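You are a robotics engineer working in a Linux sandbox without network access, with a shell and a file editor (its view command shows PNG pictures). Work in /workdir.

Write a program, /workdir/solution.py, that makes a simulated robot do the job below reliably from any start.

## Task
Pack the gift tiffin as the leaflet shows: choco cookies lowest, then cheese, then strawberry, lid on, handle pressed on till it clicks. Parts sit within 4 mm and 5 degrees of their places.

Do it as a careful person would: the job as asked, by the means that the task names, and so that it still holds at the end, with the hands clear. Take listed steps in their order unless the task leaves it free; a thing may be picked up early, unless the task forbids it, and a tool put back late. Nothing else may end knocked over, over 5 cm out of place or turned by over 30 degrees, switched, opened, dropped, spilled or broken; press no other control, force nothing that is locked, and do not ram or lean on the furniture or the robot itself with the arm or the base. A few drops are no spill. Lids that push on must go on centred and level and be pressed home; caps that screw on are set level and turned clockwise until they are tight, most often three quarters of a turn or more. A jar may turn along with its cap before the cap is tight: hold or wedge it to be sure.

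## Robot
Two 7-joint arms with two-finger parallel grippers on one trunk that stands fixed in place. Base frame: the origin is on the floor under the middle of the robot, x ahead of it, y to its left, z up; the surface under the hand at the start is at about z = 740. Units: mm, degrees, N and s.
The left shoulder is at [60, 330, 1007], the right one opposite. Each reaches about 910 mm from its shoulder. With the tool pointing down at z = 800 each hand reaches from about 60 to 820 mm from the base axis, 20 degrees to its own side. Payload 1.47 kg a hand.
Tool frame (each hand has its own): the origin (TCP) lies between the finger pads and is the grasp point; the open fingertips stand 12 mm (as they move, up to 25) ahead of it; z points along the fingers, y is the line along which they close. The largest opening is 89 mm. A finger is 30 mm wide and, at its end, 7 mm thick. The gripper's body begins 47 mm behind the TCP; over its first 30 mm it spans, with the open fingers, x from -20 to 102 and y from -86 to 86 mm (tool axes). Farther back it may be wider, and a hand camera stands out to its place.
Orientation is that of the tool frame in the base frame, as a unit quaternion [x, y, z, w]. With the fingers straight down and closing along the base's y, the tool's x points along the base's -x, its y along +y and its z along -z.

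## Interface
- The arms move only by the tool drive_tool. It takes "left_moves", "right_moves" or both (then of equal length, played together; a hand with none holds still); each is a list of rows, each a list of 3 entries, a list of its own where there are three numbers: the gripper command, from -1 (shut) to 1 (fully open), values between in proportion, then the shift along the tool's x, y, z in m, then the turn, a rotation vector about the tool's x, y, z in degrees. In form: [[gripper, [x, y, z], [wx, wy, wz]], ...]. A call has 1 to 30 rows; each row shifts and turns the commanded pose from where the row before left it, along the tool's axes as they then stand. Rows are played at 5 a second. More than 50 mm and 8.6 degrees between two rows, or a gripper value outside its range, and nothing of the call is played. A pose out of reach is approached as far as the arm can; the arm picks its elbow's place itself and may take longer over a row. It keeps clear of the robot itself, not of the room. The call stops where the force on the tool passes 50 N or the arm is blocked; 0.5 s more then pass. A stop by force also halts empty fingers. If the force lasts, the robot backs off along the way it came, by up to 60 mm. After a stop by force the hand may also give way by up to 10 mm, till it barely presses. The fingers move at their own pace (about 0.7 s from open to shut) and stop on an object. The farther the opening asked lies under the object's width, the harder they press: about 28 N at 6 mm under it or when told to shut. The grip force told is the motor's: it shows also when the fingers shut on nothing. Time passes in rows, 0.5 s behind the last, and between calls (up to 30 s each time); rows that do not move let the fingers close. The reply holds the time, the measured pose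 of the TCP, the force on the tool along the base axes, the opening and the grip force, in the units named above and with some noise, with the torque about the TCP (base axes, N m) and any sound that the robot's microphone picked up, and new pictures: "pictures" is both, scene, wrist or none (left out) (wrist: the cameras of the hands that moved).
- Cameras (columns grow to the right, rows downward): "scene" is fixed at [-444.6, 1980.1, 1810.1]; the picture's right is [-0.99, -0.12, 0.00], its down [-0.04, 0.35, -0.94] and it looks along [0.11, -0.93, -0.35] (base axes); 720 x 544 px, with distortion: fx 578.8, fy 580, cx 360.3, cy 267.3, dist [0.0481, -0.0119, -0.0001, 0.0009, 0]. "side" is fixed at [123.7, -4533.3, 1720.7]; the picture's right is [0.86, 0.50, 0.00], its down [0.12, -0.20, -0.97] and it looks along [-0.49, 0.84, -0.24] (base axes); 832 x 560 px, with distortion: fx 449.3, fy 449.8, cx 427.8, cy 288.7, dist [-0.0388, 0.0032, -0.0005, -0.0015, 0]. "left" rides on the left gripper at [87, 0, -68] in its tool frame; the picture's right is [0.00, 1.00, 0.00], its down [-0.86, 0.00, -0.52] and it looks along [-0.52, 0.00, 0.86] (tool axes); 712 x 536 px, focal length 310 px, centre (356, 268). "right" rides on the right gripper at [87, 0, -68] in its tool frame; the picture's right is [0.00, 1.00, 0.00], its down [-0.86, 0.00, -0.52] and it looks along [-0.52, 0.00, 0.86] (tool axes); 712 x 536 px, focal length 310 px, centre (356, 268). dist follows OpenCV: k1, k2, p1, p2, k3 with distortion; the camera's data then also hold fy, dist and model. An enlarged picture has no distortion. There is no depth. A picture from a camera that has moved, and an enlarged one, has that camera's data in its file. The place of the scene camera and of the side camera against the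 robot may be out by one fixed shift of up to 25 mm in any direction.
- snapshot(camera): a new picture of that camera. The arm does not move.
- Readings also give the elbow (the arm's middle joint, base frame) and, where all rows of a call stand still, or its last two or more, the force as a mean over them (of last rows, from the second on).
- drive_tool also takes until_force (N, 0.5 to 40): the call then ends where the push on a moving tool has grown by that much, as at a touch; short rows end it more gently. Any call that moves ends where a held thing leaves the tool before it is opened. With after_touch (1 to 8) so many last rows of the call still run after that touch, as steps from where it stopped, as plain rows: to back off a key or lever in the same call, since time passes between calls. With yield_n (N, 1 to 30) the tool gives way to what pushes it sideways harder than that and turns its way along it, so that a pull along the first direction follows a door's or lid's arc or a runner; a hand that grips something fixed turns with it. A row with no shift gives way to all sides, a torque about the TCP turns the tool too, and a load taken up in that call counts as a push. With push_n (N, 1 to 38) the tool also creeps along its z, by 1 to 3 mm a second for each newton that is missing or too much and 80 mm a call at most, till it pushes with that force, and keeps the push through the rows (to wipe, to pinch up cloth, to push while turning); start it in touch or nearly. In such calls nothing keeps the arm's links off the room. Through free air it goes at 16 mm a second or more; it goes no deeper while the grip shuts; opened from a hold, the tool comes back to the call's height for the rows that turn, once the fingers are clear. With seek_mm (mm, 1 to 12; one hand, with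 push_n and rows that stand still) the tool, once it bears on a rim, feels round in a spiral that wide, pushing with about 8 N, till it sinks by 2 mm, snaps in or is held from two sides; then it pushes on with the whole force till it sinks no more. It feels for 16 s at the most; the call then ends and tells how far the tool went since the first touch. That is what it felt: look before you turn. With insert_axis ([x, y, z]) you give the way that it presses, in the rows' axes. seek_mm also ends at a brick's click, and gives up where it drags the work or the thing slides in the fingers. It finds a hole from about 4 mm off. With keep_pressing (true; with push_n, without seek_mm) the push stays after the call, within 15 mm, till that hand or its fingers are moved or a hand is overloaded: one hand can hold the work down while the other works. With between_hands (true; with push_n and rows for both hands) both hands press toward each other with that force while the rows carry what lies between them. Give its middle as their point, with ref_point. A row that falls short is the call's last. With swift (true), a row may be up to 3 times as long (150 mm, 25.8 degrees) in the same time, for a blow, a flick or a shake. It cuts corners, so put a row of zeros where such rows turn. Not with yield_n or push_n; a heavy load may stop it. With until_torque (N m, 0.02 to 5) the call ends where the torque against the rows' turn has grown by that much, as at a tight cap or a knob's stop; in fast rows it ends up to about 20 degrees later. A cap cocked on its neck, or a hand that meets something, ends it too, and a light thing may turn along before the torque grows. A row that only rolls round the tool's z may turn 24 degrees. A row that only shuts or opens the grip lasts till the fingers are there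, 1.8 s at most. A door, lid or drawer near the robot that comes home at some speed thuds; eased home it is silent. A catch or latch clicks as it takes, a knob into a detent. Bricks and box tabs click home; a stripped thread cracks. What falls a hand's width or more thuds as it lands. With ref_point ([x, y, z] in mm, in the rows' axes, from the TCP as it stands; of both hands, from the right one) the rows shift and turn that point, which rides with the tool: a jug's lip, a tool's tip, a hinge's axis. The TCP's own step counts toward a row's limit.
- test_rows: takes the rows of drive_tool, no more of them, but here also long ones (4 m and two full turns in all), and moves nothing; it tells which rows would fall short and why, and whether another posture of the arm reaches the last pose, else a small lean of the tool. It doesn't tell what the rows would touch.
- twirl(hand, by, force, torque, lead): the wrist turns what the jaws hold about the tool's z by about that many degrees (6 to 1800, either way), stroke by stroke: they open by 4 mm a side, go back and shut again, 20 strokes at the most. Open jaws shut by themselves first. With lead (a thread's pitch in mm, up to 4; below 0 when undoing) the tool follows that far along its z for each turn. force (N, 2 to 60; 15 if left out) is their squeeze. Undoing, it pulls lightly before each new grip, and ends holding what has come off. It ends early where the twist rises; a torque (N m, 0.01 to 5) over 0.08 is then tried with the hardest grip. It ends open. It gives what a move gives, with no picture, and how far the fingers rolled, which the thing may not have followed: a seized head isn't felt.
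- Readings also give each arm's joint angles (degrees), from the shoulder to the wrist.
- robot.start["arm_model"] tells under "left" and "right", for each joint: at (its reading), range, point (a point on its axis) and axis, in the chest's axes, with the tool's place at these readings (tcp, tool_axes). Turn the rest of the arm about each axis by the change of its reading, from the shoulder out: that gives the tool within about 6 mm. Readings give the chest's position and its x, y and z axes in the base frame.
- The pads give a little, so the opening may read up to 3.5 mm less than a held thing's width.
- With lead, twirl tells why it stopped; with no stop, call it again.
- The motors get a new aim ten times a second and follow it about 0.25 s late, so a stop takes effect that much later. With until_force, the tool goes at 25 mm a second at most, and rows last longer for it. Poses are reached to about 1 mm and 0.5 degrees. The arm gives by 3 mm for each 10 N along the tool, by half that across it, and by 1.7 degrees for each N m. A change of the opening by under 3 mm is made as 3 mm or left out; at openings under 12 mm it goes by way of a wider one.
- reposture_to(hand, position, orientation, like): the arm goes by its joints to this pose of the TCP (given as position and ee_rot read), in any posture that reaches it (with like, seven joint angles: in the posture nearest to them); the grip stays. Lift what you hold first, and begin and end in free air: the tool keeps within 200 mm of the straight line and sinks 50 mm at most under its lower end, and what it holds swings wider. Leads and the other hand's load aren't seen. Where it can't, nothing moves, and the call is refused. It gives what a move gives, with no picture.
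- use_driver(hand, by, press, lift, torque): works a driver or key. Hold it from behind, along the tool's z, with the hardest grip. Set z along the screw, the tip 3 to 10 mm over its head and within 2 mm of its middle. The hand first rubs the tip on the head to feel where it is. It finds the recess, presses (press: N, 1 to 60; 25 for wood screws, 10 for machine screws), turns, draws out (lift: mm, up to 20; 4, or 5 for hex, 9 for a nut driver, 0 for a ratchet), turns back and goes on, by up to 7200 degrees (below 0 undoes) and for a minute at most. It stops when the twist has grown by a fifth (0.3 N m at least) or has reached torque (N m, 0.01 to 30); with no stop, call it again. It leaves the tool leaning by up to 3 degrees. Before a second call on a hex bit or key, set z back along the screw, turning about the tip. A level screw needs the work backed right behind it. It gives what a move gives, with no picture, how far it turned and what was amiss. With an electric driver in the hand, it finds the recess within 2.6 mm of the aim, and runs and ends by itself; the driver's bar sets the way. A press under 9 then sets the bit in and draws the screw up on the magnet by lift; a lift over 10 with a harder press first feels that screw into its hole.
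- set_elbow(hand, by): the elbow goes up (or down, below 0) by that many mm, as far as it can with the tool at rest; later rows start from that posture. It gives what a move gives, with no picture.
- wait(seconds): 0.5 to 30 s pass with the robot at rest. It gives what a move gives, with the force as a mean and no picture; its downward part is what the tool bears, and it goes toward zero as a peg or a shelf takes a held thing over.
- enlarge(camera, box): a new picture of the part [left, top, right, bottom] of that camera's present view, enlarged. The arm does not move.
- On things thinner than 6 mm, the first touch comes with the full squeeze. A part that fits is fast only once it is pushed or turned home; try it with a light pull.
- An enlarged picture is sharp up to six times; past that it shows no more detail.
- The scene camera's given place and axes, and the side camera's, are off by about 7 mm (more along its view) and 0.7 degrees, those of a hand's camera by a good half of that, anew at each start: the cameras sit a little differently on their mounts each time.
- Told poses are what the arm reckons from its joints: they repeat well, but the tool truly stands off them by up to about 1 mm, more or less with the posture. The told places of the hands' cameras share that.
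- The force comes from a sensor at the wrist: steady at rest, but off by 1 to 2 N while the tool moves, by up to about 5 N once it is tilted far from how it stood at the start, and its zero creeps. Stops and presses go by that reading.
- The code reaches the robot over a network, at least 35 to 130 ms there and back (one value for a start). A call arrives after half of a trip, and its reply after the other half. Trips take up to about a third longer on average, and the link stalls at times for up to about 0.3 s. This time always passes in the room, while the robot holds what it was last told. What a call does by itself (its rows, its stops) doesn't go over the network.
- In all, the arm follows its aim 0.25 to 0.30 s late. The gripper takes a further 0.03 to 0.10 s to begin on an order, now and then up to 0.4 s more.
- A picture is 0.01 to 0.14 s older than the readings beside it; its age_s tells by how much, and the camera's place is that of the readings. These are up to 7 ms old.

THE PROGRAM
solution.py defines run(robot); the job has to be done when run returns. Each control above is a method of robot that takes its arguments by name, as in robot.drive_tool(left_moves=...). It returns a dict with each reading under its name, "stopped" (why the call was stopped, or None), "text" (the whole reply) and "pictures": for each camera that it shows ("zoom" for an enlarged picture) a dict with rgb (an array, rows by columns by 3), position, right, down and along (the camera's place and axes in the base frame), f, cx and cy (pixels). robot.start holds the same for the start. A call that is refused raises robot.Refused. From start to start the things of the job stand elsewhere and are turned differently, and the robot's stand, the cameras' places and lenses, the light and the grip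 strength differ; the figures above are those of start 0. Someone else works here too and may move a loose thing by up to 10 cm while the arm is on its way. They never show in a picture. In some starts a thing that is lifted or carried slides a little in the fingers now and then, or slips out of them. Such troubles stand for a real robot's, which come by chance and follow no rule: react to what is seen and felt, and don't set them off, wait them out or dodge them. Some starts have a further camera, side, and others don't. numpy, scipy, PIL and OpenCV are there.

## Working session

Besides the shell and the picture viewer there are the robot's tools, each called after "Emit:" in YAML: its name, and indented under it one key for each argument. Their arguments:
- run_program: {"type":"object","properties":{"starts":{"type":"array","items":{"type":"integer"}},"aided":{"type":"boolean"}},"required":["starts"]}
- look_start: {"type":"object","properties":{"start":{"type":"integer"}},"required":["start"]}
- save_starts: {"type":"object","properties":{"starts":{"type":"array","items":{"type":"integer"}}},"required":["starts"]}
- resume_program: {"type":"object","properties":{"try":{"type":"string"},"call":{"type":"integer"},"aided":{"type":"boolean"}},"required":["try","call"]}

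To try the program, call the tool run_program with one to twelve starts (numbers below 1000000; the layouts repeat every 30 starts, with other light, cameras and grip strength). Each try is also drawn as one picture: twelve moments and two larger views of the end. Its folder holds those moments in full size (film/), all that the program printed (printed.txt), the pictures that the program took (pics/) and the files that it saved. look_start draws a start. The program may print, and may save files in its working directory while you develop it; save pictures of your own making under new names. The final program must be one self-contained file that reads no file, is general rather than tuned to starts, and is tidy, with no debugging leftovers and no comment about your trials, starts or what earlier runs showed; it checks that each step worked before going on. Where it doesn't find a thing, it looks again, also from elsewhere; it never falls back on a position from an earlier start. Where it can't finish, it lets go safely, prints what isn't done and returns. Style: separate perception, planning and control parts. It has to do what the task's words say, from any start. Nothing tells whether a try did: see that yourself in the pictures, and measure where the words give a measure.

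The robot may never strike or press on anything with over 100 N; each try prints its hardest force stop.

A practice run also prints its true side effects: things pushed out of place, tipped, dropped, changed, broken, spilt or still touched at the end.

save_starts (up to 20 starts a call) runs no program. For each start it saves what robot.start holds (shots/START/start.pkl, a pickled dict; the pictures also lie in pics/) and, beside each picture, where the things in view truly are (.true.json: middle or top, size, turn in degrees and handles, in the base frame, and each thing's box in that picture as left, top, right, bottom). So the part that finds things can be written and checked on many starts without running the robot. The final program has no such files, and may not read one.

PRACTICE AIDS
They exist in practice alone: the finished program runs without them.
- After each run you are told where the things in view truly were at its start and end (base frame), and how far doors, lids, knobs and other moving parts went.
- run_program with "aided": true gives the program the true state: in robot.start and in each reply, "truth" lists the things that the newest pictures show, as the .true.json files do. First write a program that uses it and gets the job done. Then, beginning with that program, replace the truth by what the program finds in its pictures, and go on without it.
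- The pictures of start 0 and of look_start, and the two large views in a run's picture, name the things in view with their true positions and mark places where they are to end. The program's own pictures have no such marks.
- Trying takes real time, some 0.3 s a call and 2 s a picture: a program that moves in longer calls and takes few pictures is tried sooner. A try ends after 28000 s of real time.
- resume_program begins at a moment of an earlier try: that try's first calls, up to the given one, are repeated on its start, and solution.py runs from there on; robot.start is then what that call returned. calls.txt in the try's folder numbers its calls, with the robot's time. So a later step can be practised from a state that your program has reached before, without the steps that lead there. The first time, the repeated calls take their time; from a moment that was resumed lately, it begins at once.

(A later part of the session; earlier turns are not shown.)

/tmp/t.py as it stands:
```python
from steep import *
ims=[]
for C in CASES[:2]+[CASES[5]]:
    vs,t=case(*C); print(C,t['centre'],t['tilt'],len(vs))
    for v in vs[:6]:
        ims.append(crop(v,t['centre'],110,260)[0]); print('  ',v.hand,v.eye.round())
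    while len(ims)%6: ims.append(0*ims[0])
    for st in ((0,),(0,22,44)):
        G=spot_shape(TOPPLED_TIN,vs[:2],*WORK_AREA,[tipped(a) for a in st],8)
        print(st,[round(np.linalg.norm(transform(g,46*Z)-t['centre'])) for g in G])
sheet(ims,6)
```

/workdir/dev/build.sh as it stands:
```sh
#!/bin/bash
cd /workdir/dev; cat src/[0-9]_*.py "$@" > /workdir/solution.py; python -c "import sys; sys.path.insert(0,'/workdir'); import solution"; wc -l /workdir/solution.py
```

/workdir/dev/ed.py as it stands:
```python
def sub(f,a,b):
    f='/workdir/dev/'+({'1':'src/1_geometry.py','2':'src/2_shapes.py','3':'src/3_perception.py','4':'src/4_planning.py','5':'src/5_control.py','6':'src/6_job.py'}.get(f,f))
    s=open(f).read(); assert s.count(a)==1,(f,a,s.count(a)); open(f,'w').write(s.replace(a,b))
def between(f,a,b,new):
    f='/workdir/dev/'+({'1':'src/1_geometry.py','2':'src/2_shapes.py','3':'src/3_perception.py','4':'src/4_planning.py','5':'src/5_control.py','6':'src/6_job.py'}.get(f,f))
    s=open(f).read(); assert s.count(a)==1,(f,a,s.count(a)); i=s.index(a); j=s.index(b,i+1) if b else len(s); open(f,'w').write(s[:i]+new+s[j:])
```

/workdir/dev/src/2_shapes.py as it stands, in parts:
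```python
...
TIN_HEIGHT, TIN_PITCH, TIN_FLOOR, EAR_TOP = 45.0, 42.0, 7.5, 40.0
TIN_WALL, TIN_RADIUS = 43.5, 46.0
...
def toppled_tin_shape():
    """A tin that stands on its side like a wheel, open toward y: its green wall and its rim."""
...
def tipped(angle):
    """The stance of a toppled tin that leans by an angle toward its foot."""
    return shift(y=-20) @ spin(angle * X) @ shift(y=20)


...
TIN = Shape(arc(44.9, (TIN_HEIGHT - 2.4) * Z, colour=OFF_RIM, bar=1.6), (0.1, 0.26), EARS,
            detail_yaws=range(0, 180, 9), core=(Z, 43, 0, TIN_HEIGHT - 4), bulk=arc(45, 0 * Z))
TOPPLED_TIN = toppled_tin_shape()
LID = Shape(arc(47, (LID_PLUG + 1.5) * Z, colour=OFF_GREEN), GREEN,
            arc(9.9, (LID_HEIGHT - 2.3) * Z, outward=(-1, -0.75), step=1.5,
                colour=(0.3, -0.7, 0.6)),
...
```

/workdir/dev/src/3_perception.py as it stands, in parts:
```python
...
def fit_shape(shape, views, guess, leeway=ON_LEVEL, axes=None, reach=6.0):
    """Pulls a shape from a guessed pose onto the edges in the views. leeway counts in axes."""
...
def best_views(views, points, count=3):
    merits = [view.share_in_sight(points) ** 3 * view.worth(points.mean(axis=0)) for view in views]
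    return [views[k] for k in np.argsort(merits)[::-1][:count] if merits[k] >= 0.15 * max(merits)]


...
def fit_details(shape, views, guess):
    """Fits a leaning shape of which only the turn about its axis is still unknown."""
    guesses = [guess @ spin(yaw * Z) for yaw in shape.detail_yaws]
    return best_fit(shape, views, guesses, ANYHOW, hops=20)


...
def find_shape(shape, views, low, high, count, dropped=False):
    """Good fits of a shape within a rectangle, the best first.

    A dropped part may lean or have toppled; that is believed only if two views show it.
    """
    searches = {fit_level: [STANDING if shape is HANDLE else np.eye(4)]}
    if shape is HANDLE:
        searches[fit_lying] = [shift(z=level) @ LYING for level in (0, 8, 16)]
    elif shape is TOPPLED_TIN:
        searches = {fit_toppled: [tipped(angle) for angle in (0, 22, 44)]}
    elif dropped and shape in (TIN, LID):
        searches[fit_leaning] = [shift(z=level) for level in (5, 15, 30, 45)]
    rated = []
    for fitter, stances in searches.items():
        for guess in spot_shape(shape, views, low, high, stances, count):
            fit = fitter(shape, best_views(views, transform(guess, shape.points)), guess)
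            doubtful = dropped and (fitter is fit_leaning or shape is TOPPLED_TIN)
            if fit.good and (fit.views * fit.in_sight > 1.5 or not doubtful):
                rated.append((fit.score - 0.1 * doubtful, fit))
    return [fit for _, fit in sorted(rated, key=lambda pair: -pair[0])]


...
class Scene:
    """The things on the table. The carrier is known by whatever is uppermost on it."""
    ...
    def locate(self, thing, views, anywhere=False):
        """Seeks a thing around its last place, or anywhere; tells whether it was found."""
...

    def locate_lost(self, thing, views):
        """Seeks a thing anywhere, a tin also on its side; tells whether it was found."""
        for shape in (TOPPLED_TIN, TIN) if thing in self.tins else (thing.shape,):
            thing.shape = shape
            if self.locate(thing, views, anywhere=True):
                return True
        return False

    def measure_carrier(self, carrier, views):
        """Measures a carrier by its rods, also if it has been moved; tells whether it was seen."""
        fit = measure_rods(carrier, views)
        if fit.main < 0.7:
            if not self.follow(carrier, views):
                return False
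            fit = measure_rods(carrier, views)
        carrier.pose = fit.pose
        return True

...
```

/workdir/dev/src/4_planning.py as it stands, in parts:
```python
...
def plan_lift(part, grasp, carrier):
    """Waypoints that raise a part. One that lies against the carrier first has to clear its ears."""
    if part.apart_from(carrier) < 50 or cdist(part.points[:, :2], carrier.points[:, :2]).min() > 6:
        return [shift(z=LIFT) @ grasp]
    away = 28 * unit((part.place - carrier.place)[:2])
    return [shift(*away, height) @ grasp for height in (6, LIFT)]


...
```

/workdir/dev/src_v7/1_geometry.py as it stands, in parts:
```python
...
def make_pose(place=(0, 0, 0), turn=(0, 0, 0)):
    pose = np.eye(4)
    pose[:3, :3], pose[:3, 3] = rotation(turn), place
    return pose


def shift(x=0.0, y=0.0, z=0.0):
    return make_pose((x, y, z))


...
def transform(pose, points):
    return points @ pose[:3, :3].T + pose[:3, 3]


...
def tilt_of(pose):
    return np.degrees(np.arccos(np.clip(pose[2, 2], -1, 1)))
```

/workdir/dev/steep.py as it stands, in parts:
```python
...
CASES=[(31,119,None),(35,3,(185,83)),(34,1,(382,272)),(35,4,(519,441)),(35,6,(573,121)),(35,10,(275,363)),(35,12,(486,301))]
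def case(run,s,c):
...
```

View /tmp/a.png

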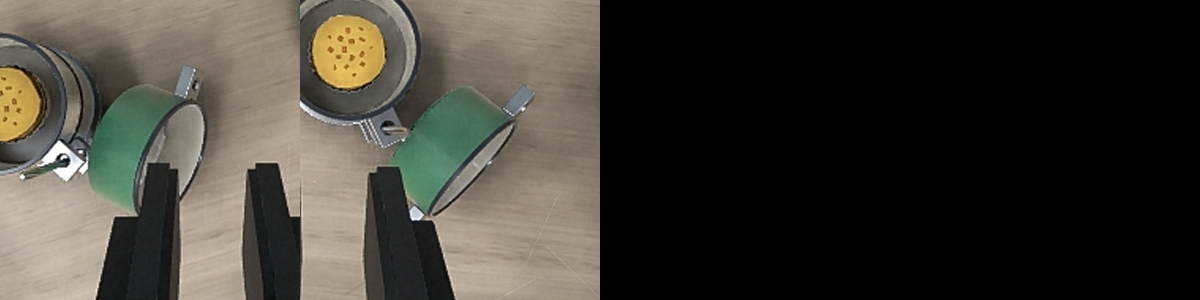

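```bash
cd /workdir/dev; cp /tmp/t.py tt.py; python tt.py
```

```text
(31, 119, None) [373.0, 151.0, 786.0] 91 6
   left [ 584.  449. 1198.]
   right [ 585.  -53. 1201.]
   left [ 499.   79. 1148.]
   left [ 499.  220. 1148.]
   left [ 430.  180. 1147.]
   left [ 429.  318. 1147.]
(0,) [245, 386, 2, 43, 434, 358, 302, 184]
(0, 22, 44) [237, 242, 236, 386, 2, 390, 248, 40]
(35, 3, (185, 83)) [185.0, 83.0, 785.0] 92 6
   left [ 438.  135. 1152.]
   left [ 437.  274. 1152.]
   left [ 429.  180. 1153.]
   left [ 428.  320. 1152.]
   right [ 429. -268. 1154.]
   right [ 428. -127. 1153.]
(0,) [25, 473, 328, 51, 528, 543, 496, 218]
(0, 22, 44) [314, 473, 321, 321, 25, 473, 529, 323]
(35, 10, (275, 363)) [275.0, 363.0, 790.0] 68 6
   left [ 379.  298. 1152.]
   left [ 378.  436. 1151.]
   left [ 429.  182. 1152.]
   left [ 429.  321. 1152.]
   right [ 430. -266. 1144.]
   right [ 429. -125. 1144.]
(0,) [194, 394, 9, 431, 42, 399, 438, 470]
(0, 22, 44) [193, 400, 448, 414, 395, 9, 200, 202]
```

View /tmp/a.png

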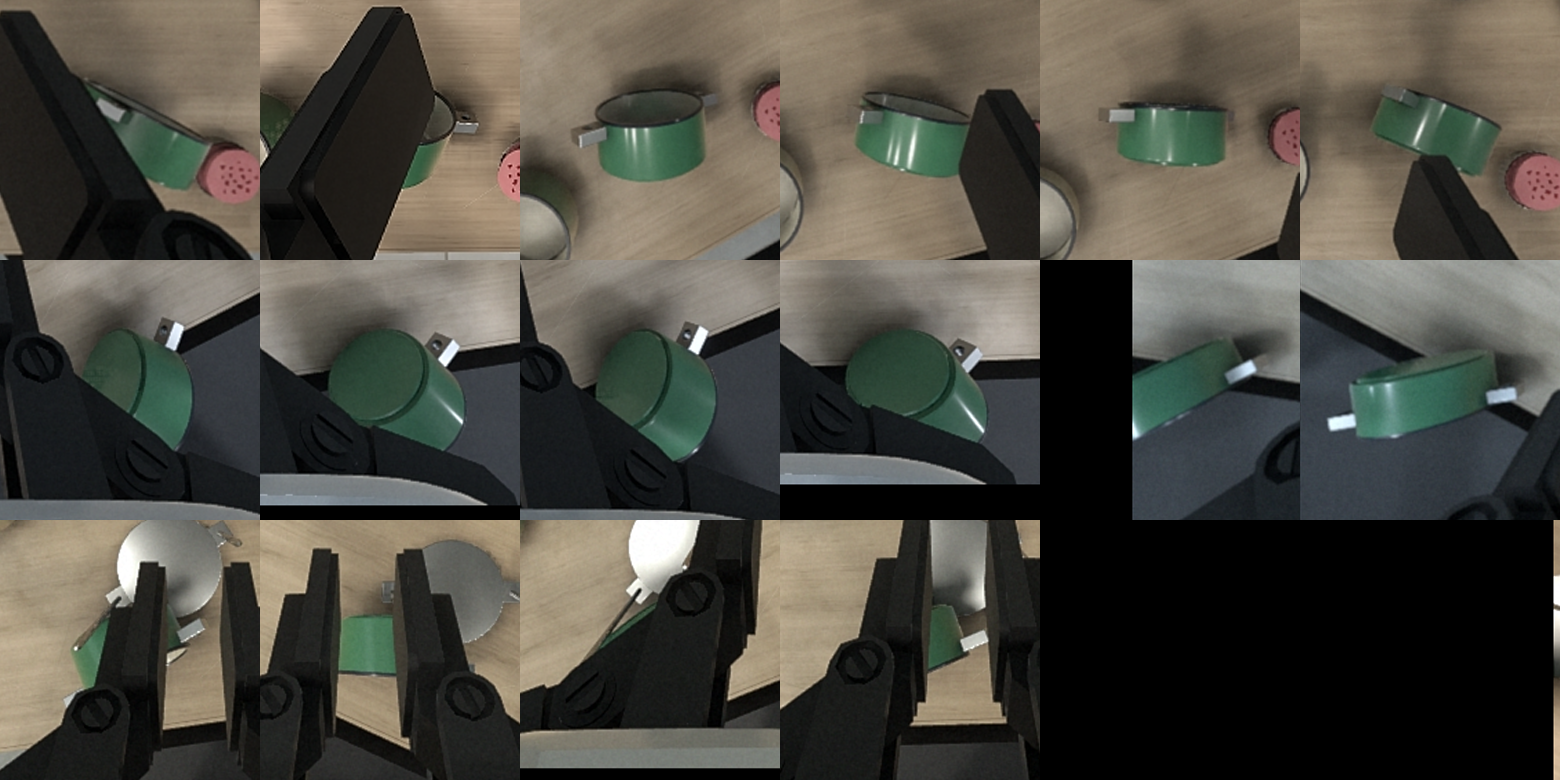

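```bash
cd /workdir/dev; python - <<'E'
from ed import *
between('3','    def locate_lost(','    def measure_carrier(','''    def locate_lost(self, thing, views):
        """Seeks a thing anywhere, a tin also on its side; tells whether it was found."""
        if thing in self.tins:
            toppled, thing.shape = replace(thing, shape=TOPPLED_TIN), TIN
            if self.locate(toppled, views, anywhere=True) and tilt_of(toppled.pose) < 62:
                if tilt_of(toppled.pose) < 20:
                    thing.shape, thing.pose = TOPPLED_TIN, toppled.pose
                else:    # it can still be taken by its wall
                    views = best_views(views, toppled.points)
                    thing.pose = fit_details(TIN, views, toppled.pose @ TOPPLED_FOOT).pose
                return True
        return self.locate(thing, views, anywhere=True)

''')
sub('2',"TOPPLED_TIN = toppled_tin_shape()\n","TOPPLED_TIN = toppled_tin_shape()\nTOPPLED_FOOT = make_pose((0, -TIN_HEIGHT / 2, TIN_RADIUS), -90 * X)\n")
sub('3',"        searches = {fit_toppled: [tipped(angle) for angle in (0, 22, 44)]}\n","        searches, count = {fit_toppled: [tipped(angle) for angle in (0, 22, 44)]}, count + 3\n")
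sub('4','''    """Waypoints that raise a part. One that lies against the carrier first has to clear its ears."""''','''    """Waypoints that raise a part. One that lies against the carrier first clears its ears."""''')
E
cat > tt.py <<'E'
from steep import *
for C in CASES:
    vs,t=case(*C)
    if C[1]==119: vs=vs[2:]
    sc=Scene(); th=sc.tins[0]; th.pose=shift(*t['centre']); t0=time.time()
    tp=replace(th,shape=TOPPLED_TIN); ok=sc.locate(tp,vs[:2],True)
    if not ok: print(C,'no'); continue
    sc.locate_lost(th,vs[:2])
    c=transform(th.pose,46*Z if th.shape is TOPPLED_TIN else 22.5*Z)
    print(C,t['tilt'],th.shape is TIN,round(tilt_of(th.pose)),np.linalg.norm(c-t['centre']).round(1),[(round(f.main,2),round(f.details,2),round(f.hue_error,2)) for f in (fit_shape(th.shape,[v],th.pose) for v in vs[:4])],round(time.time()-t0))
E
python tt.py 2>&1 | sed 's/np.float[0-9]*//g'; awk 'length>100' src/*.py
```

```text
(31, 119, None) 91 False 1 2.0 [((0.64), (0.79), (0.15)), ((0.73), (0.77), (0.1)), ((0.68), (0.55), (0.1)), ((0.68), (0.55), (0.13))] 14
(35, 3, (185, 83)) no
(34, 1, (382, 272)) 66 True 66 1.0 [((0.91), (0.64), (0.0)), ((0.92), (0.69), (0.03)), ((0.88), (0.71), (0.02)), ((0.94), (0.75), (0.03))] 15
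(35, 4, (519, 441)) 53 True 53 1.0 [((0.98), (0.81), (0.0)), ((0.99), (0.78), (0.0)), ((0.97), (0.64), (0.02)), ((0.98), (0.72), (0.01))] 13
(35, 6, (573, 121)) 40 True 39 1.6 [((0.98), (0.65), (0.03)), ((0.96), (0.69), (0.03)), ((0.85), (0.65), (0.04)), ((0.83), (0.67), (0.03))] 14
(35, 10, (275, 363)) no
(35, 12, (486, 301)) 76 False 15 1.2 [((0.67), (0.69), (0.15)), ((0.56), (0.98), (0.18)), ((0.62), (0.61), (0.13)), ((0.57), (0.95), (0.17))] 14
```

```bash
cd /workdir/dev; ./build.sh inj4.py rec.py; cat rec.py lg.sh; ls /workdir/runs | tail -3; df -h /workdir | tail -1
```

```text
2016 /workdir/solution.py


# ---- practice recorder (development builds only) ----
import pickle as _pickle, time as _time, traceback as _tb, sys as _sys
np.set_printoptions(suppress=True, precision=1, linewidth=200)
_log = open('log.txt', 'w', buffering=1)
def _p(*a): print(*a, file=_log)
class _Rec:
    n = 0; truth = None; rig = None
    def __init__(s, r):
        s.r, s.start, s.Refused = r, r.start, r.Refused
        s.f = open('rec.pkl', 'wb'); _pickle.dump(('start', {}, r.start), s.f)
    def __getattr__(s, name):
        def call(**k):
            _Rec.n += 1
            try: rep = getattr(s.r, name)(**k)
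            except s.Refused as e:
                _pickle.dump((name, k, 'REFUSED ' + str(e)), s.f); _p('!', _Rec.n, name, 'REFUSED', e); raise
            _pickle.dump((name, k, rep), s.f); s.f.flush()
            if rep.get('truth'): _Rec.truth = rep['truth'] + [t for t in _Rec.truth or [] if t['name'] not in [u['name'] for u in rep['truth']]]
            if 'left_position' in rep:
                heard = [l for l in rep['text'].splitlines() if l.startswith('heard')]
                st = rep['stopped'] or ''; st = 'TOUCH' if 'as was asked' in st else 'LEFT-TOOL' if 'left the tool' in st else st[:120]
                for h in HANDS:
                    if h + '_moves' in k or k.get('hand') == h or (name == 'wait' and h == 'left'):
                        e = inverse(_Rec.rig.aim[h]) @ make_pose(rep[h + '_position'], Rotation.from_quat(rep[h + '_ee_rot']).as_rotvec(degrees=True))
                        _p('!' if heard or st not in ('', 'TOUCH') else '+' if st or name != 'drive_tool' else '.', '%d t%.0f %s %s n%d' % (_Rec.n, rep['time'], name[:5], h[0], len(k.get(h + '_moves', []))), np.array(rep[h + '_position']), 'e', rep[h + '_position'] - _Rec.rig.aim[h][:3, 3], '%.1f' % np.linalg.norm(turn_of(e)), 'F', np.array(rep[h + '_wrist_force']), 'w', rep[h + '_grip_width'], rep[h + '_gripper_force'], st, *heard, '| q', np.round(rep[h + '_joint angles']).astype(int), 'el', round(rep[h + '_elbow'][2]))
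            return rep
        return call
_ri = Rig.__init__
def _init(self, r): _ri(self, r); _Rec.rig = self
Rig.__init__ = _init
_N = {FRAME: 'frame', TOPPLED_TIN: 'enamel tin', TIN: 'enamel tin', LIDDED_STACK: 'frame', **dict.fromkeys(STACKS, 'frame'), LID: 'lid', HANDLE: 'carrying', REST: 'rest', **{v: k for k, v in COOKIES.items()}}
def _terr(S, pose):
    ts = [t for t in _Rec.truth or [] if _N.get(S, '?') in t['name']]
    if not ts: return ''
    c = transform(pose, np.array([0, 0, {HANDLE: -24.5, TOPPLED_TIN: 46, FRAME: 80.5, TIN: 22.5, LIDDED_STACK: 80.5, **dict.fromkeys(STACKS, 80.5), LID: 16.5}.get(S, 14)]))
    t = min(ts, key=lambda t: np.linalg.norm(c - t['centre']))
    dy = (heading(pose[:3, 0]) - t['yaw'] + 90) % 180 - 90 if S in (TIN, LIDDED_STACK, *STACKS, FRAME, HANDLE, REST) else 0
    return 'ERR %s yaw %.1f tilt %.1f/%d' % (c - t['centre'], dy, tilt_of(pose), t['tilt'])
def _draw(view, shape, pose, name):
    im = view.rgb.copy()
    p, a, o, t, seen, g = trace_edges(view, placed(pose, shape.outline), 1.2)
    for u, tt, ss in zip(view.project(p), t, seen & ~shape.hidden_from(transform(inverse(pose), view.eye))):
        if ss: cv2.circle(im, tuple((u * 16).astype(int)), 18, (255, 0, 0) if tt > 0.5 else (0, 0, 255), -1, cv2.LINE_AA, 4)
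    cv2.imwrite(f'o{_Rec.n:03d}_{name}.jpg', im[..., ::-1])
_fs = lambda f: '%.2f %.2f vis %.2f hue %.2f' % (f.main, f.details, f.in_sight, f.hue_error)
_fit = fit_shape
def fit_shape(shape, views, guess, *a, **k):
    f = _fit(shape, views, guess, *a, **k); who = _sys._getframe(1).f_code.co_name
    if who not in ('best_fit', '<genexpr>', '<listcomp>', 'fit_level', 'refresh', 'trim_mount', 'measure_held', 'fit_rods') and _sys._getframe(2).f_code.co_name != '<genexpr>':
        _p('+', _Rec.n, 'fit', who, _N.get(shape, len(views)), _fs(f), 'moved', (f.pose - guess)[:3, 3], _terr(FRAME if who == 'measure_rods' else shape, f.pose)); _draw(views[0], shape, f.pose, who)
    return f
_mr = measure_rods
def measure_rods(carrier, views):
    f = _mr(carrier, views)
    _p('+' if f.main > 0.75 else '!', _Rec.n, 'fit measure_rods', len(views), _fs(f), 'moved', (f.pose - carrier.pose)[:3, 3], _terr(FRAME, f.pose))
    for i, v in enumerate(views): _draw(v, carrier.shape, f.pose, 'rods%d' % i)
    return f
_bf = best_fit
def best_fit(shape, views, guesses, *a, **k):
    f = _bf(shape, views, guesses, *a, **k); who = _sys._getframe(1).f_code.co_name
    if who not in ('measure_held', 'fit_level', 'fit_lying', 'fit_leaning'):
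        _p('+', _Rec.n, 'best', who, _N.get(shape), _fs(f), 'moved', (f.pose - guesses[0])[:3, 3], 'tilt %.1f' % tilt_of(f.pose), _terr(shape, f.pose)); _draw(views[0], shape, f.pose, who)
    return f
_mh = measure_held
def measure_held(shape, views, expected, *a, **k):
    f = _mh(shape, views, expected, *a, **k); dl = shift(z=-14) @ f.pose @ inverse(expected) @ shift(z=14); P = views[0].tool @ f.pose
    _p('!' if np.abs(dl[:3, 3]).max() > 2.5 or np.abs(turn_of(dl)).max() > 3.5 or f.score < 1.2 else '+', _Rec.n, 'held', _N[shape], _fs(f), 'slid', dl[:3, 3], turn_of(dl), _terr(shape, P))
    for i, v in enumerate(views): _draw(v, shape, P, 'held%d' % i)
    return f
_ca = came_along
def came_along(shape, view, held, left_at):
    r = _ca(shape, view, held, left_at)
    _p('!' if r else '+', _Rec.n, 'came_along', r, *[_fs(_fit(shape, [view], pose, (1, 1, 1, 0, 0, 0), reach=2)) for pose in (view.tool @ held, left_at)]); return r
_loc = Scene.locate
def _locate(self, thing, views, *a, **k):
    b = thing.pose; r = _loc(self, thing, views, *a, **k)
    _p('!' if (b is not None or not r) and (r or _sys._getframe(1).f_code.co_name not in ('hunt', 'refresh')) else '.', _Rec.n, 'locate', thing.name, r, _sys._getframe(1).f_code.co_name, *([thing.place, 'moved %.0f' % distance(b, thing.pose) if b is not None else '', _terr(thing.shape, thing.pose)] if r else []))
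    if b is not None: _draw(views[0], thing.shape, thing.pose, 'locate')
    return r
Scene.locate = _locate
def _wrap(n):
    f = getattr(Packer, n)
    def g(self, *a, **k):
        _p('>' if n in ('pick', 'seat', 'hand_over', 'recover') else '!', _Rec.n, n, *[x.name if isinstance(x, Thing) else x for x in a if isinstance(x, (str, Thing, bool))])
        return f(self, *a, **k)
    setattr(Packer, n, g)
for _n in ('pick', 'hunt', 'lay_down', 'hand_over', 'seat', 'recover', 'nudge', 'set_upright', 'push_home'):
    if hasattr(Packer, _n): _wrap(_n)
def _ti(self, *a): _p('!', _Rec.n, 'TROUBLE', *a); Exception.__init__(self, *a)
Trouble.__init__ = _ti
_run = run
def run(robot):
    t = _time.process_time()
    try: _run(_Rec(robot))
    except Exception: _p('!', _tb.format_exc()); print(_tb.format_exc().splitlines()[-1][-90:])
    _pickle.dump({h: inverse(CAMERA_IN_TOOL) @ m.mount for h, m in _Rec.rig.cameras.items()}, open('mounts.pkl', 'wb'))
    print('cpu', round(_time.process_time() - t))
#!/bin/bash
# lg.sh RUN START [classes] [from] [to]
for d in /workdir/runs/$(printf %03d $1)_start$2; do echo "== $(basename $d)"; awk -v c="${3:-!}" -v a=${4:-0} -v b=${5:-99999} 'index(c,$1)&&length($1)==1&&$2+0>=a&&$2+0<=b' $d/log.txt | sed 's/| q.*//; s/  */ /g; s/\[ /[/g; s/ \]/]/g' | cut -c1-200; done
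035_start6
035_start7
035_start8
/dev/vda        252G   22G   60G  27% /
```

Emit:
run_program:
  starts: [4]
  aided: true

```text
start 4: the program ran to its end; ended at 973 s after 427 calls; force stops 0; side effects: tiffin tin3 was dropped, not set down; tiffin tin1 was dropped, not set down; tiffin tin2 was dropped, not set down; picture: runs/036_start4/film.png
truly, at the start (base frame, mm): tiffin carrier frame middle [593.0, 434.0, 820.0], turned -108.0 degrees; enamel tin middle [464.0, 196.0, 762.0], turned -79.0 degrees; choco cookie stack middle [451.0, -34.0, 754.0], turned 1.0 degrees; enamel tin middle [377.0, 434.0, 762.0], turned 135.0 degrees; cheese cookie stack middle [370.0, -200.0, 754.0], turned 171.0 degrees; enamel tin middle [457.0, 597.0, 762.0], turned 171.0 degrees; strawberry cookie stack middle [356.0, -48.0, 754.0], turned 162.0 degrees; enamel lid middle [561.0, 16.0, 756.0], turned 39.0 degrees; carrying handle middle [659.0, -226.0, 759.0], turned -163.0 degrees; handle rest middle [632.0, -243.0, 752.0], turned -60.0 degrees
truly, at the end (base frame, mm): tiffin carrier frame middle [595.0, 434.0, 820.0], turned -105.0 degrees; enamel tin middle [595.0, 433.0, 851.0], turned -105.0 degrees; choco cookie stack middle [593.0, 434.0, 766.0], turned 67.0 degrees; enamel tin middle [595.0, 435.0, 809.0], turned -105.0 degrees; cheese cookie stack middle [595.0, 434.0, 808.0], turned -90.0 degrees; enamel tin middle [595.0, 434.0, 767.0], turned -105.0 degrees; strawberry cookie stack middle [593.0, 432.0, 850.0], turned -89.0 degrees; enamel lid middle [594.0, 433.0, 884.0], turned 130.0 degrees; carrying handle middle [595.0, 434.0, 921.0], turned -105.0 degrees
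Trying again with the tin: x
Trying again with the tin: x
Trying again with the tin: x
Trying again with the tin: the tin had moved
Trying again with the tin: stopped in row 6 (left hand): the held thing left the tool; the commanded pose is now the measured one
Trying again with the lid: stopped in row 8 (left hand): the held thing left the tool; the commanded pose is now the measured one
The tiffin is packed and its handle has clicked.
cpu 116
```

```bash
cd /workdir/dev; ./lg.sh 36 4 '!>' | grep -v 'locate tin False' | cut -c1-170
```

```text
== 036_start4
> 24 pick tin left
> 32 seat
! FORCED tin 0 [10.9 32.6] []
! 37 TROUBLE x
> 37 recover tin
! 39 hunt tin
! 43 locate tin True locate_lost [570.8 443.6 745.4] moved 178 ERR [0.4 -0.1 0.9] yaw 0.0 tilt 1.3/0
> 43 pick tin left
> 51 seat
> 71 pick choco cookies left
> 79 seat
> 95 pick tin left
> 103 seat
! FORCED tin 1 [-14.1 36.3] []
! 108 TROUBLE x
> 108 recover tin
! 110 hunt tin
! 114 locate tin True locate_lost [555.5 433.4 790.1] moved 132 ERR [1. 0.6 0.6] yaw 0.1 tilt 1.5/0
> 114 pick tin left
> 122 seat
! 129 held enamel tin 0.88 0.91 vis 0.63 hue 0.02 slid [-0.2 0. 2.9] [0. -0. -0.2] ERR [-0.1 0.1 1.2] yaw 0.8 tilt 0.4/0
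> 142 pick cheese cookies left
> 150 seat
> 166 pick tin left
> 174 seat
! FORCED tin 2 [-76.4 35.5] [('tin', [547.0, 361.0, 911.0], 24)]
! 179 TROUBLE x
> 179 recover tin
! 181 t424 drive l n4 [578. 361.2 985.1] e [0. 0.1 0.1] 0.1 F [-0.3 -0.4 0.1] w 16.0 0.0 heard: thud 
! 181 hunt tin
! 185 locate tin True locate_lost [529.6 346.1 742.4] moved 182 ERR [-0.5 -0.7 -2.5] yaw 0.0 tilt 16.4/75
> 189 pick tin left
! 194 TROUBLE the tin had moved
> 194 recover tin
! 196 hunt tin
! 200 locate tin True locate_lost [529.9 346.7 745.2] moved 3 ERR [-0.3 -0.6 0.4] yaw 0.0 tilt 16.1/75
> 200 pick tin left
! 202 locate tin True follow [534.4 352.3 740.6] moved 9 ERR [1.1 2.5 -3.3] yaw 0.0 tilt 11.3/75
! 205 locate tin True follow [525.5 344.6 747.1] moved 13 ERR [-3. -1.1 1.6] yaw 0.0 tilt 18.8/75
! 208 t506 drive l n11 [543.5 315.5 871.7] e [-0.3 -0.8 -32.6] 0.2 F [0.1 -0.8 0.1] w 0.0 20.0 LEFT-TOOL 
! 208 TROUBLE stopped in row 6 (left hand): the held thing left the tool; the commanded pose is now the measured one
> 208 recover tin
! 211 hunt tin
! 215 locate tin True locate_lost [510.3 328.6 738.5] moved 46 ERR [0.1 0.1 -1.5] yaw 0.0 tilt 2.4/90
> 219 pick tin left
! 223 locate tin True follow [506.8 330.3 740.4] moved 4 ERR [-1.6 0. 0.4] yaw 0.0 tilt 0.9/90
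! 227 held enamel tin 0.61 0.42 vis 0.70 hue 0.26 slid [0.9 0. 0.3] [-0. 0. 0.] ERR [-0.4 -1.1 0.8] yaw 0.0 tilt 1.2/90
! 227 lay_down left
! 229 held enamel tin 0.76 0.35 vis 0.72 hue 0.34 slid [4.9 1. 0.7] [0.5 -6.9 -1.4] ERR [1. -0.8 1.3] yaw 0.0 tilt 38.3/53
! 234 hunt tin
! 238 locate tin True locate_lost [464.5 192.9 740.] moved 44 ERR [0.5 -0.1 0.5] yaw 0.2 tilt 0.0/0
> 238 pick tin left
> 246 seat
> 262 pick strawberry cookies left
> 273 seat
> 289 pick lid left
> 297 seat
! 298 t722 drive l n17 [579.6 241. 852.2] e [-6.3 -84.7 -112.5] 8.7 F [-0.3 -0.3 0.5] w 0.0 20.2 LEFT-TOOL 
! 298 TROUBLE stopped in row 8 (left hand): the held thing left the tool; the commanded pose is now the measured one
> 298 recover lid
! 301 hunt lid
! 305 locate lid True locate_lost [577. 187.4 740.] moved 88 ERR [0. 0.4 -0.5] yaw 0.0 tilt 0.0/0
> 309 pick lid left
> 317 seat
> 349 pick handle right
> 358 hand_over
! 361 reposture_to REFUSED it found no way there; nothing moved
! 361 TROUBLE the robot refused a call: it found no way there; nothing moved
> 371 seat
! 406 push_home handle
! 417 t953 drive l n3 [594.8 435.2 977.8] e [2. 1.4 14.4] 0.7 F [-1.2 0.7 19.1] w 0.0 22.3 heard: snap 
> 423 recover handle
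```

Emit:
run_program:
  starts: [1,3,6,8,10,12]
  aided: true

```text
start 1: the program ran to its end; ended at 858 s after 380 calls; force stops 0; side effects: tiffin tin1 was dropped, not set down; tiffin lid was dropped, not set down; tiffin tin3 was dropped, not set down; picture: runs/037_start1/film.png
truly, at the start (base frame, mm): tiffin carrier frame middle [436.0, 354.0, 820.0], turned 24.0 degrees; enamel tin middle [288.0, 139.0, 762.0], turned 45.0 degrees; choco cookie stack middle [545.0, 97.0, 754.0], turned 30.0 degrees; enamel tin middle [430.0, 544.0, 762.0], turned -64.0 degrees; cheese cookie stack middle [390.0, -72.0, 754.0], turned 65.0 degrees; enamel tin middle [247.0, 486.0, 762.0], turned -146.0 degrees; strawberry cookie stack middle [580.0, -80.0, 754.0], turned -25.0 degrees; enamel lid middle [441.0, 82.0, 756.0], turned 87.0 degrees; carrying handle middle [255.0, -120.0, 748.0], turned 40.0 degrees; handle rest middle [470.0, -100.0, 752.0], turned -90.0 degrees; tiffin leaflet middle [731.0, 280.0, 873.0], turned -86.0 degrees
truly, at the end (base frame, mm): tiffin carrier frame middle [438.0, 353.0, 820.0], turned 24.0 degrees; enamel tin middle [438.0, 354.0, 851.0], turned 24.0 degrees; choco cookie stack middle [439.0, 354.0, 766.0], turned 48.0 degrees; enamel tin middle [439.0, 353.0, 767.0], turned -156.0 degrees; cheese cookie stack middle [438.0, 354.0, 808.0], turned 63.0 degrees; enamel tin middle [439.0, 354.0, 809.0], turned -156.0 degrees; strawberry cookie stack middle [437.0, 353.0, 850.0], turned 20.0 degrees; enamel lid middle [437.0, 354.0, 884.0], turned 174.0 degrees; carrying handle middle [438.0, 353.0, 921.0], turned -156.0 degrees
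Trying again with the tin: stopped in row 16 (left hand): the held thing left the tool; the commanded pose is now the measured one
Trying again with the tin: x
Trying again with the tin: x
Trying again with the lid: x
The tiffin is packed and its handle has clicked.
cpu 78

start 3: the program ran to its end; ended at 888 s after 394 calls; force stops 0; side effects: tiffin tin1 was dropped, not set down; tiffin tin2 was dropped, not set down; tiffin lid was dropped, not set down; picture: runs/037_start3/film.png
truly, at the start (base frame, mm): tiffin carrier frame middle [463.0, 148.0, 820.0], turned -90.0 degrees; enamel tin middle [301.0, 222.0, 762.0], turned 104.0 degrees; choco cookie stack middle [290.0, 17.0, 754.0], turned -56.0 degrees; enamel tin middle [327.0, 412.0, 762.0], turned -4.0 degrees; cheese cookie stack middle [362.0, -146.0, 754.0], turned -114.0 degrees; enamel tin middle [512.0, 503.0, 762.0], turned 46.0 degrees; strawberry cookie stack middle [236.0, -117.0, 754.0], turned -38.0 degrees; enamel lid middle [503.0, -29.0, 756.0], turned 40.0 degrees; carrying handle middle [575.0, -215.0, 748.0], turned -112.0 degrees; tiffin leaflet middle [726.0, 121.0, 873.0], turned -82.0 degrees; handle rest middle [470.0, -200.0, 752.0], turned -90.0 degrees
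truly, at the end (base frame, mm): tiffin carrier frame middle [465.0, 147.0, 820.0], turned -90.0 degrees; enamel tin middle [466.0, 147.0, 767.0], turned 91.0 degrees; choco cookie stack middle [465.0, 148.0, 766.0], turned -69.0 degrees; enamel tin middle [465.0, 146.0, 809.0], turned 90.0 degrees; cheese cookie stack middle [465.0, 147.0, 808.0], turned -147.0 degrees; enamel tin middle [466.0, 146.0, 851.0], turned 90.0 degrees; strawberry cookie stack middle [465.0, 147.0, 850.0], turned -39.0 degrees; enamel lid middle [465.0, 148.0, 884.0], turned 155.0 degrees; carrying handle middle [465.0, 147.0, 921.0], turned 90.0 degrees
Trying again with the tin: x
Trying again with the tin: x
Trying again with the cheese cookies: the cheese cookies had moved
Trying again with the tin: x
Trying again with the lid: x
The tiffin is packed and its handle has clicked.
cpu 88

start 6: the program ran to its end; ended at 656 s after 287 calls; force stops 0; side effects: none; picture: runs/037_start6/film.png
truly, at the start (base frame, mm): tiffin carrier frame middle [488.0, 104.0, 820.0], turned -93.0 degrees; enamel tin middle [339.0, 246.0, 762.0], turned -99.0 degrees; choco cookie stack middle [372.0, 107.0, 754.0], turned -172.0 degrees; enamel tin middle [607.0, 408.0, 762.0], turned -125.0 degrees; cheese cookie stack middle [345.0, -130.0, 754.0], turned -132.0 degrees; enamel tin middle [434.0, 549.0, 762.0], turned 129.0 degrees; strawberry cookie stack middle [517.0, 260.0, 754.0], turned -87.0 degrees; enamel lid middle [349.0, -9.0, 756.0], turned 8.0 degrees; carrying handle middle [464.0, -108.0, 748.0], turned 1.0 degrees; handle rest middle [570.0, -200.0, 752.0], turned -90.0 degrees; tiffin leaflet middle [835.0, 166.0, 873.0], turned -97.0 degrees
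truly, at the end (base frame, mm): tiffin carrier frame middle [490.0, 103.0, 820.0], turned -102.0 degrees; enamel tin middle [490.0, 103.0, 767.0], turned 78.0 degrees; choco cookie stack middle [490.0, 102.0, 766.0], turned 75.0 degrees; enamel tin middle [491.0, 102.0, 809.0], turned -102.0 degrees; cheese cookie stack middle [491.0, 102.0, 808.0], turned 162.0 degrees; enamel tin middle [448.0, 403.0, 762.0], turned 70.0 degrees; strawberry cookie stack middle [517.0, 260.0, 754.0], turned -87.0 degrees; enamel lid middle [349.0, -9.0, 756.0], turned 8.0 degrees; carrying handle middle [464.0, -108.0, 748.0], turned 1.0 degrees
Trying again with the tin: the tin had moved
Trying again with the tin: x
Trying again with the tin: the tin stopped 126 mm above the seat
Trying again with the tin: x
Trying again with the tin: x
Trying again with the tin: the tin stopped 45 mm above the seat
Trying again with the tin: the tin stopped 40 mm above the seat
Trying again with the tin: the tin stopped 40 mm above the seat
Not packed: tin, strawberry cookies, lid, handle. Reason: the tin stopped 40 mm above the seat
cpu 82

start 8: the program ran to its end; ended at 1016 s after 450 calls; force stops 0; side effects: tiffin tin3 was dropped, not set down; tiffin tin1 was dropped, not set down; tiffin lid was dropped, not set down; tiffin tin2 was dropped, not set down; picture: runs/037_start8/film.png
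truly, at the start (base frame, mm): tiffin carrier frame middle [556.0, 269.0, 820.0], turned 82.0 degrees; enamel tin middle [291.0, 298.0, 762.0], turned -122.0 degrees; choco cookie stack middle [322.0, -59.0, 754.0], turned -161.0 degrees; enamel tin middle [517.0, 472.0, 762.0], turned 1.0 degrees; cheese cookie stack middle [446.0, -170.0, 754.0], turned -172.0 degrees; enamel tin middle [342.0, 573.0, 762.0], turned 97.0 degrees; strawberry cookie stack middle [245.0, 123.0, 754.0], turned 124.0 degrees; enamel lid middle [440.0, 37.0, 756.0], turned -76.0 degrees; carrying handle middle [611.0, -125.0, 756.0], turned -74.0 degrees; handle rest middle [624.0, -63.0, 752.0], turned -55.0 degrees; tiffin leaflet middle [754.0, 384.0, 873.0], turned -83.0 degrees
truly, at the end (base frame, mm): tiffin carrier frame middle [561.0, 277.0, 820.0], turned 71.0 degrees; enamel tin middle [562.0, 277.0, 809.0], turned 71.0 degrees; choco cookie stack middle [561.0, 275.0, 766.0], turned -57.0 degrees; enamel tin middle [561.0, 277.0, 767.0], turned 71.0 degrees; cheese cookie stack middle [561.0, 275.0, 808.0], turned -87.0 degrees; enamel tin middle [561.0, 276.0, 851.0], turned 71.0 degrees; strawberry cookie stack middle [559.0, 275.0, 850.0], turned -140.0 degrees; enamel lid middle [560.0, 276.0, 884.0], turned 36.0 degrees; carrying handle middle [561.0, 277.0, 921.0], turned 71.0 degrees
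Trying again with the tin: x
Trying again with the tin: x
Trying again with the tin: x
Trying again with the lid: x
Trying again with the handle: stopped in row 9 (left hand): the held thing left the tool; the commanded pose is now the measured one
Trying again with the handle: the fingers missed the handle
The tiffin is packed and its handle has clicked.
cpu 116

start 10: the program ran to its end; ended at 840 s after 365 calls; force stops 0; side effects: tiffin tin2 was dropped, not set down; tiffin tin3 was dropped, not set down; tiffin tin1 was dropped, not set down; picture: runs/037_start10/film.png
truly, at the start (base frame, mm): tiffin carrier frame middle [335.0, 322.0, 820.0], turned -63.0 degrees; enamel tin middle [248.0, 500.0, 762.0], turned -103.0 degrees; choco cookie stack middle [238.0, -39.0, 754.0], turned -17.0 degrees; enamel tin middle [435.0, 493.0, 762.0], turned -24.0 degrees; cheese cookie stack middle [448.0, 92.0, 754.0], turned 7.0 degrees; enamel tin middle [411.0, 721.0, 762.0], turned 33.0 degrees; strawberry cookie stack middle [356.0, -66.0, 754.0], turned 80.0 degrees; enamel lid middle [326.0, 150.0, 756.0], turned 68.0 degrees; carrying handle middle [516.0, 236.0, 748.0], turned 45.0 degrees; handle rest middle [470.0, -50.0, 752.0], turned -90.0 degrees; tiffin leaflet middle [709.0, 273.0, 873.0], turned -89.0 degrees
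truly, at the end (base frame, mm): tiffin carrier frame middle [350.0, 335.0, 820.0], turned -91.0 degrees; enamel tin middle [350.0, 334.0, 767.0], turned -91.0 degrees; choco cookie stack middle [350.0, 335.0, 766.0], turned 104.0 degrees; enamel tin middle [349.0, 334.0, 809.0], turned -91.0 degrees; cheese cookie stack middle [349.0, 334.0, 808.0], turned 109.0 degrees; enamel tin middle [351.0, 335.0, 851.0], turned -91.0 degrees; strawberry cookie stack middle [351.0, 335.0, 850.0], turned -163.0 degrees; enamel lid middle [349.0, 318.0, 898.0], turned 98.0 degrees; carrying handle middle [516.0, 236.0, 748.0], turned 45.0 degrees; pineapple roll pack middle [380.0, -840.0, 749.0], turned -5.0 degrees
Trying again with the tin: x
Trying again with the tin: the tin had moved
Trying again with the tin: x
Trying again with the tin: stopped in row 8 (left hand): the held thing left the tool; the commanded pose is now the measured one
Trying again with the tin: x
Trying again with the lid: x
Not packed: lid, handle. Reason: lost
cpu 128

start 12: the program ran to its end; ended at 709 s after 307 calls; force stops 0; side effects: tiffin tin3 was dropped, not set down; tiffin tin1 was dropped, not set down; tiffin lid was dropped, not set down; tiffin tin2 was dropped, not set down; picture: runs/037_start12/film.png
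truly, at the start (base frame, mm): tiffin carrier frame middle [488.0, 230.0, 820.0], turned 8.0 degrees; enamel tin middle [357.0, 437.0, 762.0], turned -73.0 degrees; choco cookie stack middle [353.0, 189.0, 754.0], turned 83.0 degrees; enamel tin middle [523.0, 490.0, 762.0], turned -12.0 degrees; cheese cookie stack middle [336.0, 26.0, 754.0], turned 131.0 degrees; enamel tin middle [475.0, 676.0, 762.0], turned -176.0 degrees; strawberry cookie stack middle [438.0, 4.0, 754.0], turned 4.0 degrees; enamel lid middle [528.0, 102.0, 756.0], turned -100.0 degrees; carrying handle middle [359.0, -107.0, 748.0], turned 163.0 degrees; handle rest middle [520.0, -50.0, 752.0], turned -90.0 degrees; tiffin leaflet middle [787.0, 303.0, 873.0], turned -83.0 degrees
truly, at the end (base frame, mm): tiffin carrier frame middle [489.0, 227.0, 820.0], turned 9.0 degrees; enamel tin middle [489.0, 226.0, 767.0], turned -171.0 degrees; choco cookie stack middle [488.0, 226.0, 766.0], turned 75.0 degrees; enamel tin middle [489.0, 226.0, 809.0], turned 9.0 degrees; cheese cookie stack middle [487.0, 227.0, 808.0], turned 157.0 degrees; enamel tin middle [490.0, 227.0, 851.0], turned -171.0 degrees; strawberry cookie stack middle [489.0, 227.0, 850.0], turned 2.0 degrees; enamel lid middle [552.0, 108.0, 758.0], turned 116.0 degrees; carrying handle middle [359.0, -107.0, 748.0], turned 163.0 degrees; pineapple roll pack middle [430.0, -840.0, 749.0], turned -5.0 degrees
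Trying again with the tin: x
Trying again with the tin: x
Trying again with the tin: x
Trying again with the lid: x
Not packed: lid, handle. Reason: lost
cpu 102
```

```bash
cd /workdir/dev; ./lg.sh 37 6 '!>+' 175 290 | grep -v 'locate tin False' | grep -v 'fit_toppled' | cut -c1-170 | tail -70
```

```text
== 037_start6
+ 178 held cheese 0.88 0.90 vis 0.38 hue 0.14 slid [1.3 -0. -0.6] [-0. -0. -0.] ERR [0.6 -0.9 0.9] yaw 0.0 tilt 0.2/0
> 178 seat
+ 181 held cheese 0.91 0.93 vis 0.38 hue 0.19 slid [0.1 -0. 0.4] [-0. 0. -0.] ERR [0.2 -1.3 0.4] yaw 0.0 tilt 0.7/0
+ 181 fit line_up frame 0.93 0.80 vis 0.76 hue 0.05 moved [0. 0.3 0.] ERR [0.1 -0.8 0.5] yaw -0.2 tilt 0.0/0
+ 186 t448 drive l n21 [490.4 103.8 822.5] e [1.1 -1. 7.7] 0.3 F [-0.4 0. 0.5] w 53.5 11.0 TOUCH 
+ 189 came_along False 0.09 0.28 vis 0.40 hue 0.91 0.82 0.92 vis 0.62 hue 0.15
+ 194 fit measure_rods 2 0.93 0.93 vis 1.00 hue 0.17 moved [0. 0.3 0.] ERR [0.1 -0.9 0.5] yaw -0.6 tilt 0.0/0
+ 194 best locate_in_seat cheese 0.75 0.78 vis 0.73 hue 0.04 moved [1.3 0.6 -0.4] tilt 2.7 ERR [1. -0.8 -1.] yaw 0.0 tilt 2.7/0
> 194 pick tin left
+ 197 t471 repos l n0 [401.4 522. 1059.9] e [0. -0.2 -0.] 0.1 F [-0.6 0. 0.3] w 88.8 0.1 
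+ 199 fit follow enamel tin 0.97 0.81 vis 1.00 hue 0.10 moved [-0.1 0.2 -0.] ERR [1. 0.6 0.5] yaw 0.1 tilt 0.0/0
+ 201 fit follow enamel tin 0.91 0.92 vis 0.87 hue 0.03 moved [-0.4 0.6 0.] ERR [0.6 1.2 0.5] yaw 0.0 tilt 0.0/0
+ 205 held enamel tin 0.93 0.92 vis 0.61 hue 0.02 slid [0.2 -0. -0.8] [0. -0. -0.3] ERR [0.1 0. 1.6] yaw -0.6 tilt 0.0/0
> 205 seat
+ 208 t497 wait l n0 [438.2 191.3 965.5] e [-0.2 0.3 0.3] 0.1 F [-0.5 0. 0.3] w 16.0 0.0 
! 210 TROUBLE x
> 210 recover tin
+ 211 t498 wait l n0 [438.2 191.3 965.5] e [-0.2 0.3 0.3] 0.1 F [-0.4 0. 0.5] w 16.0 0.1 
! 212 hunt tin
! 216 locate tin True locate_lost [411.2 171.8 748.] moved 189 ERR [-0.2 -0.3 -1.2] yaw 0.0 tilt 27.5/63
+ 216 best fit_details enamel tin 0.96 0.71 vis 1.00 hue 0.02 moved [-0.4 0.2 0.8] tilt 62.5 ERR [-0.6 -0.1 -0.4] yaw 0.0 tilt 62.5/63
> 216 pick tin left
+ 218 fit follow enamel tin 0.91 0.77 vis 1.00 hue 0.01 moved [-0.2 0.1 -0.] ERR [-0.8 0. -0.4] yaw -0.1 tilt 62.5/63
+ 220 fit follow enamel tin 0.84 0.74 vis 0.88 hue 0.03 moved [-0.5 -0.6 0.] ERR [-1.3 -0.6 -0.4] yaw -0.2 tilt 62.5/63
! 224 held enamel tin 0.44 0.74 vis 0.71 hue 0.03 slid [0. 0. -0.6] [-0. -1.6 0.1] ERR [-5.2 -2.7 -1.6] yaw -2.1 tilt 61.3/61
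> 224 seat
+ 228 fit measure_rods 2 0.95 0.95 vis 1.00 hue 0.17 moved [0.4 -0.8 0.] ERR [0.5 -0.7 0.5] yaw -0.1 tilt 0.0/0
+ 231 held enamel tin 0.40 0.81 vis 0.71 hue 0.03 slid [0.1 0. 0.3] [-0. -0.6 0.2] ERR [-5. -4.4 2.4] yaw -7.2 tilt 0.5/2
+ 231 fit line_up frame 0.75 0.71 vis 1.00 hue 0.06 moved [-0.9 -2.2 0.] ERR [-0.3 -2.9 0.5] yaw -0.1 tilt 0.0/0
+ 235 t554 drive l n12 [481.3 146.6 919.2] e [0.2 0.3 14.2] 0.5 F [-0.8 -0.2 0.6] w 6.3 27.7 TOUCH 
! 235 TROUBLE the tin stopped 45 mm above the seat
> 235 recover tin
+ 236 t556 wait l n0 [481.4 146.6 919.2] e [0.1 -0. 0.] 0.0 F [-0.6 0. 0.4] w 6.3 27.2 
> 237 seat
+ 241 fit measure_rods 2 0.97 0.97 vis 1.00 hue 0.20 moved [0.1 0.1 0.] ERR [0.7 -0.7 0.5] yaw 0.1 tilt 0.0/0
! 244 held enamel tin 0.56 0.77 vis 0.72 hue 0.03 slid [1.9 0. 3.4] [-0. -2.9 2.3] ERR [-6.9 -5.6 -0.6] yaw -9.6 tilt 3.4/2
+ 244 fit line_up frame 0.74 0.72 vis 1.00 hue 0.07 moved [-1.1 -2.4 0.] ERR [-0.4 -3. 0.5] yaw -0.3 tilt 0.0/0
+ 246 held enamel tin 0.55 0.76 vis 0.72 hue 0.03 slid [-0. 0. -0.] [0. 0.1 -0.] ERR [-6.8 -5.6 -1.] yaw -9.8 tilt 0.0/2
+ 246 fit line_up frame 0.74 0.68 vis 1.00 hue 0.05 moved [-0.8 -2.4 0.] ERR [-0.1 -3. 0.5] yaw -0.3 tilt 0.0/0
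+ 250 t582 drive l n12 [480. 145.7 918.4] e [0.1 -0.3 9.2] 0.2 F [-0.9 0. 0.6] w 6.3 27.8 TOUCH 
! 250 TROUBLE the tin stopped 40 mm above the seat
> 250 recover tin
+ 251 t583 wait l n0 [480.1 145.6 918.4] e [0.1 -0.1 0.] 0.0 F [-1. 0.2 0.3] w 6.3 27.2 
> 252 seat
+ 256 fit measure_rods 2 0.96 0.96 vis 1.00 hue 0.18 moved [-0.1 -0.2 0.] ERR [0.6 -0.8 0.5] yaw -0.1 tilt 0.0/0
+ 259 held enamel tin 0.54 0.78 vis 0.71 hue 0.03 slid [-0. 0. 0.1] [0. -0.1 -0.] ERR [-6.8 -5.8 -1.1] yaw -9.2 tilt 0.4/2
+ 259 fit line_up frame 0.73 0.66 vis 1.00 hue 0.04 moved [-0.9 -2. 0.] ERR [-0.2 -2.8 0.5] yaw -0.1 tilt 0.0/0
+ 263 t607 drive l n12 [483.2 145.9 918.] e [0.6 0.5 8.7] 0.4 F [-0.7 -0.1 0.3] w 6.3 27.5 TOUCH 
! 263 TROUBLE the tin stopped 40 mm above the seat
> 263 recover tin
+ 264 t608 wait l n0 [483.3 145.9 918.] e [0.1 -0. 0.] 0.0 F [-0.9 -0.1 0.1] w 6.3 28.1 
> 265 seat
+ 269 fit measure_rods 2 0.94 0.94 vis 1.00 hue 0.19 moved [-0. 0.2 0.] ERR [0.6 -0.6 0.5] yaw -0.1 tilt 0.0/0
+ 272 held enamel tin 0.54 0.76 vis 0.71 hue 0.03 slid [-0. 0. 0.] [0. -0. -0.] ERR [-6.5 -5.4 -1.1] yaw -8.9 tilt 0.0/2
+ 272 fit line_up frame 0.73 0.64 vis 0.98 hue 0.05 moved [-0.8 -2.5 0.] ERR [-0.2 -3.1 0.5] yaw -0.2 tilt 0.0/0
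+ 276 t633 drive l n12 [478.2 146.1 918.2] e [-0.4 -0. 8.9] 0.1 F [-1. 0.2 0.8] w 6.3 27.5 TOUCH 
! 276 TROUBLE the tin stopped 40 mm above the seat
> 276 recover tin
+ 277 t634 wait l n0 [478.3 146.1 918.2] e [0.1 0. 0.] 0.0 F [-0.7 0.3 0.5] w 6.3 27.6 
! 278 lay_down left
+ 280 held enamel tin 0.57 0.78 vis 0.71 hue 0.02 slid [0. 0. -0.1] [0. -0. 0.] ERR [-7.7 -2.7 -0.7] yaw -9.3 tilt 0.3/2
+ 282 t647 drive l n13 [444. 444.8 789.8] e [0.3 0. 2.6] 0.3 F [-0.7 -0.1 -0.7] w 6.3 27.4 TOUCH 
```

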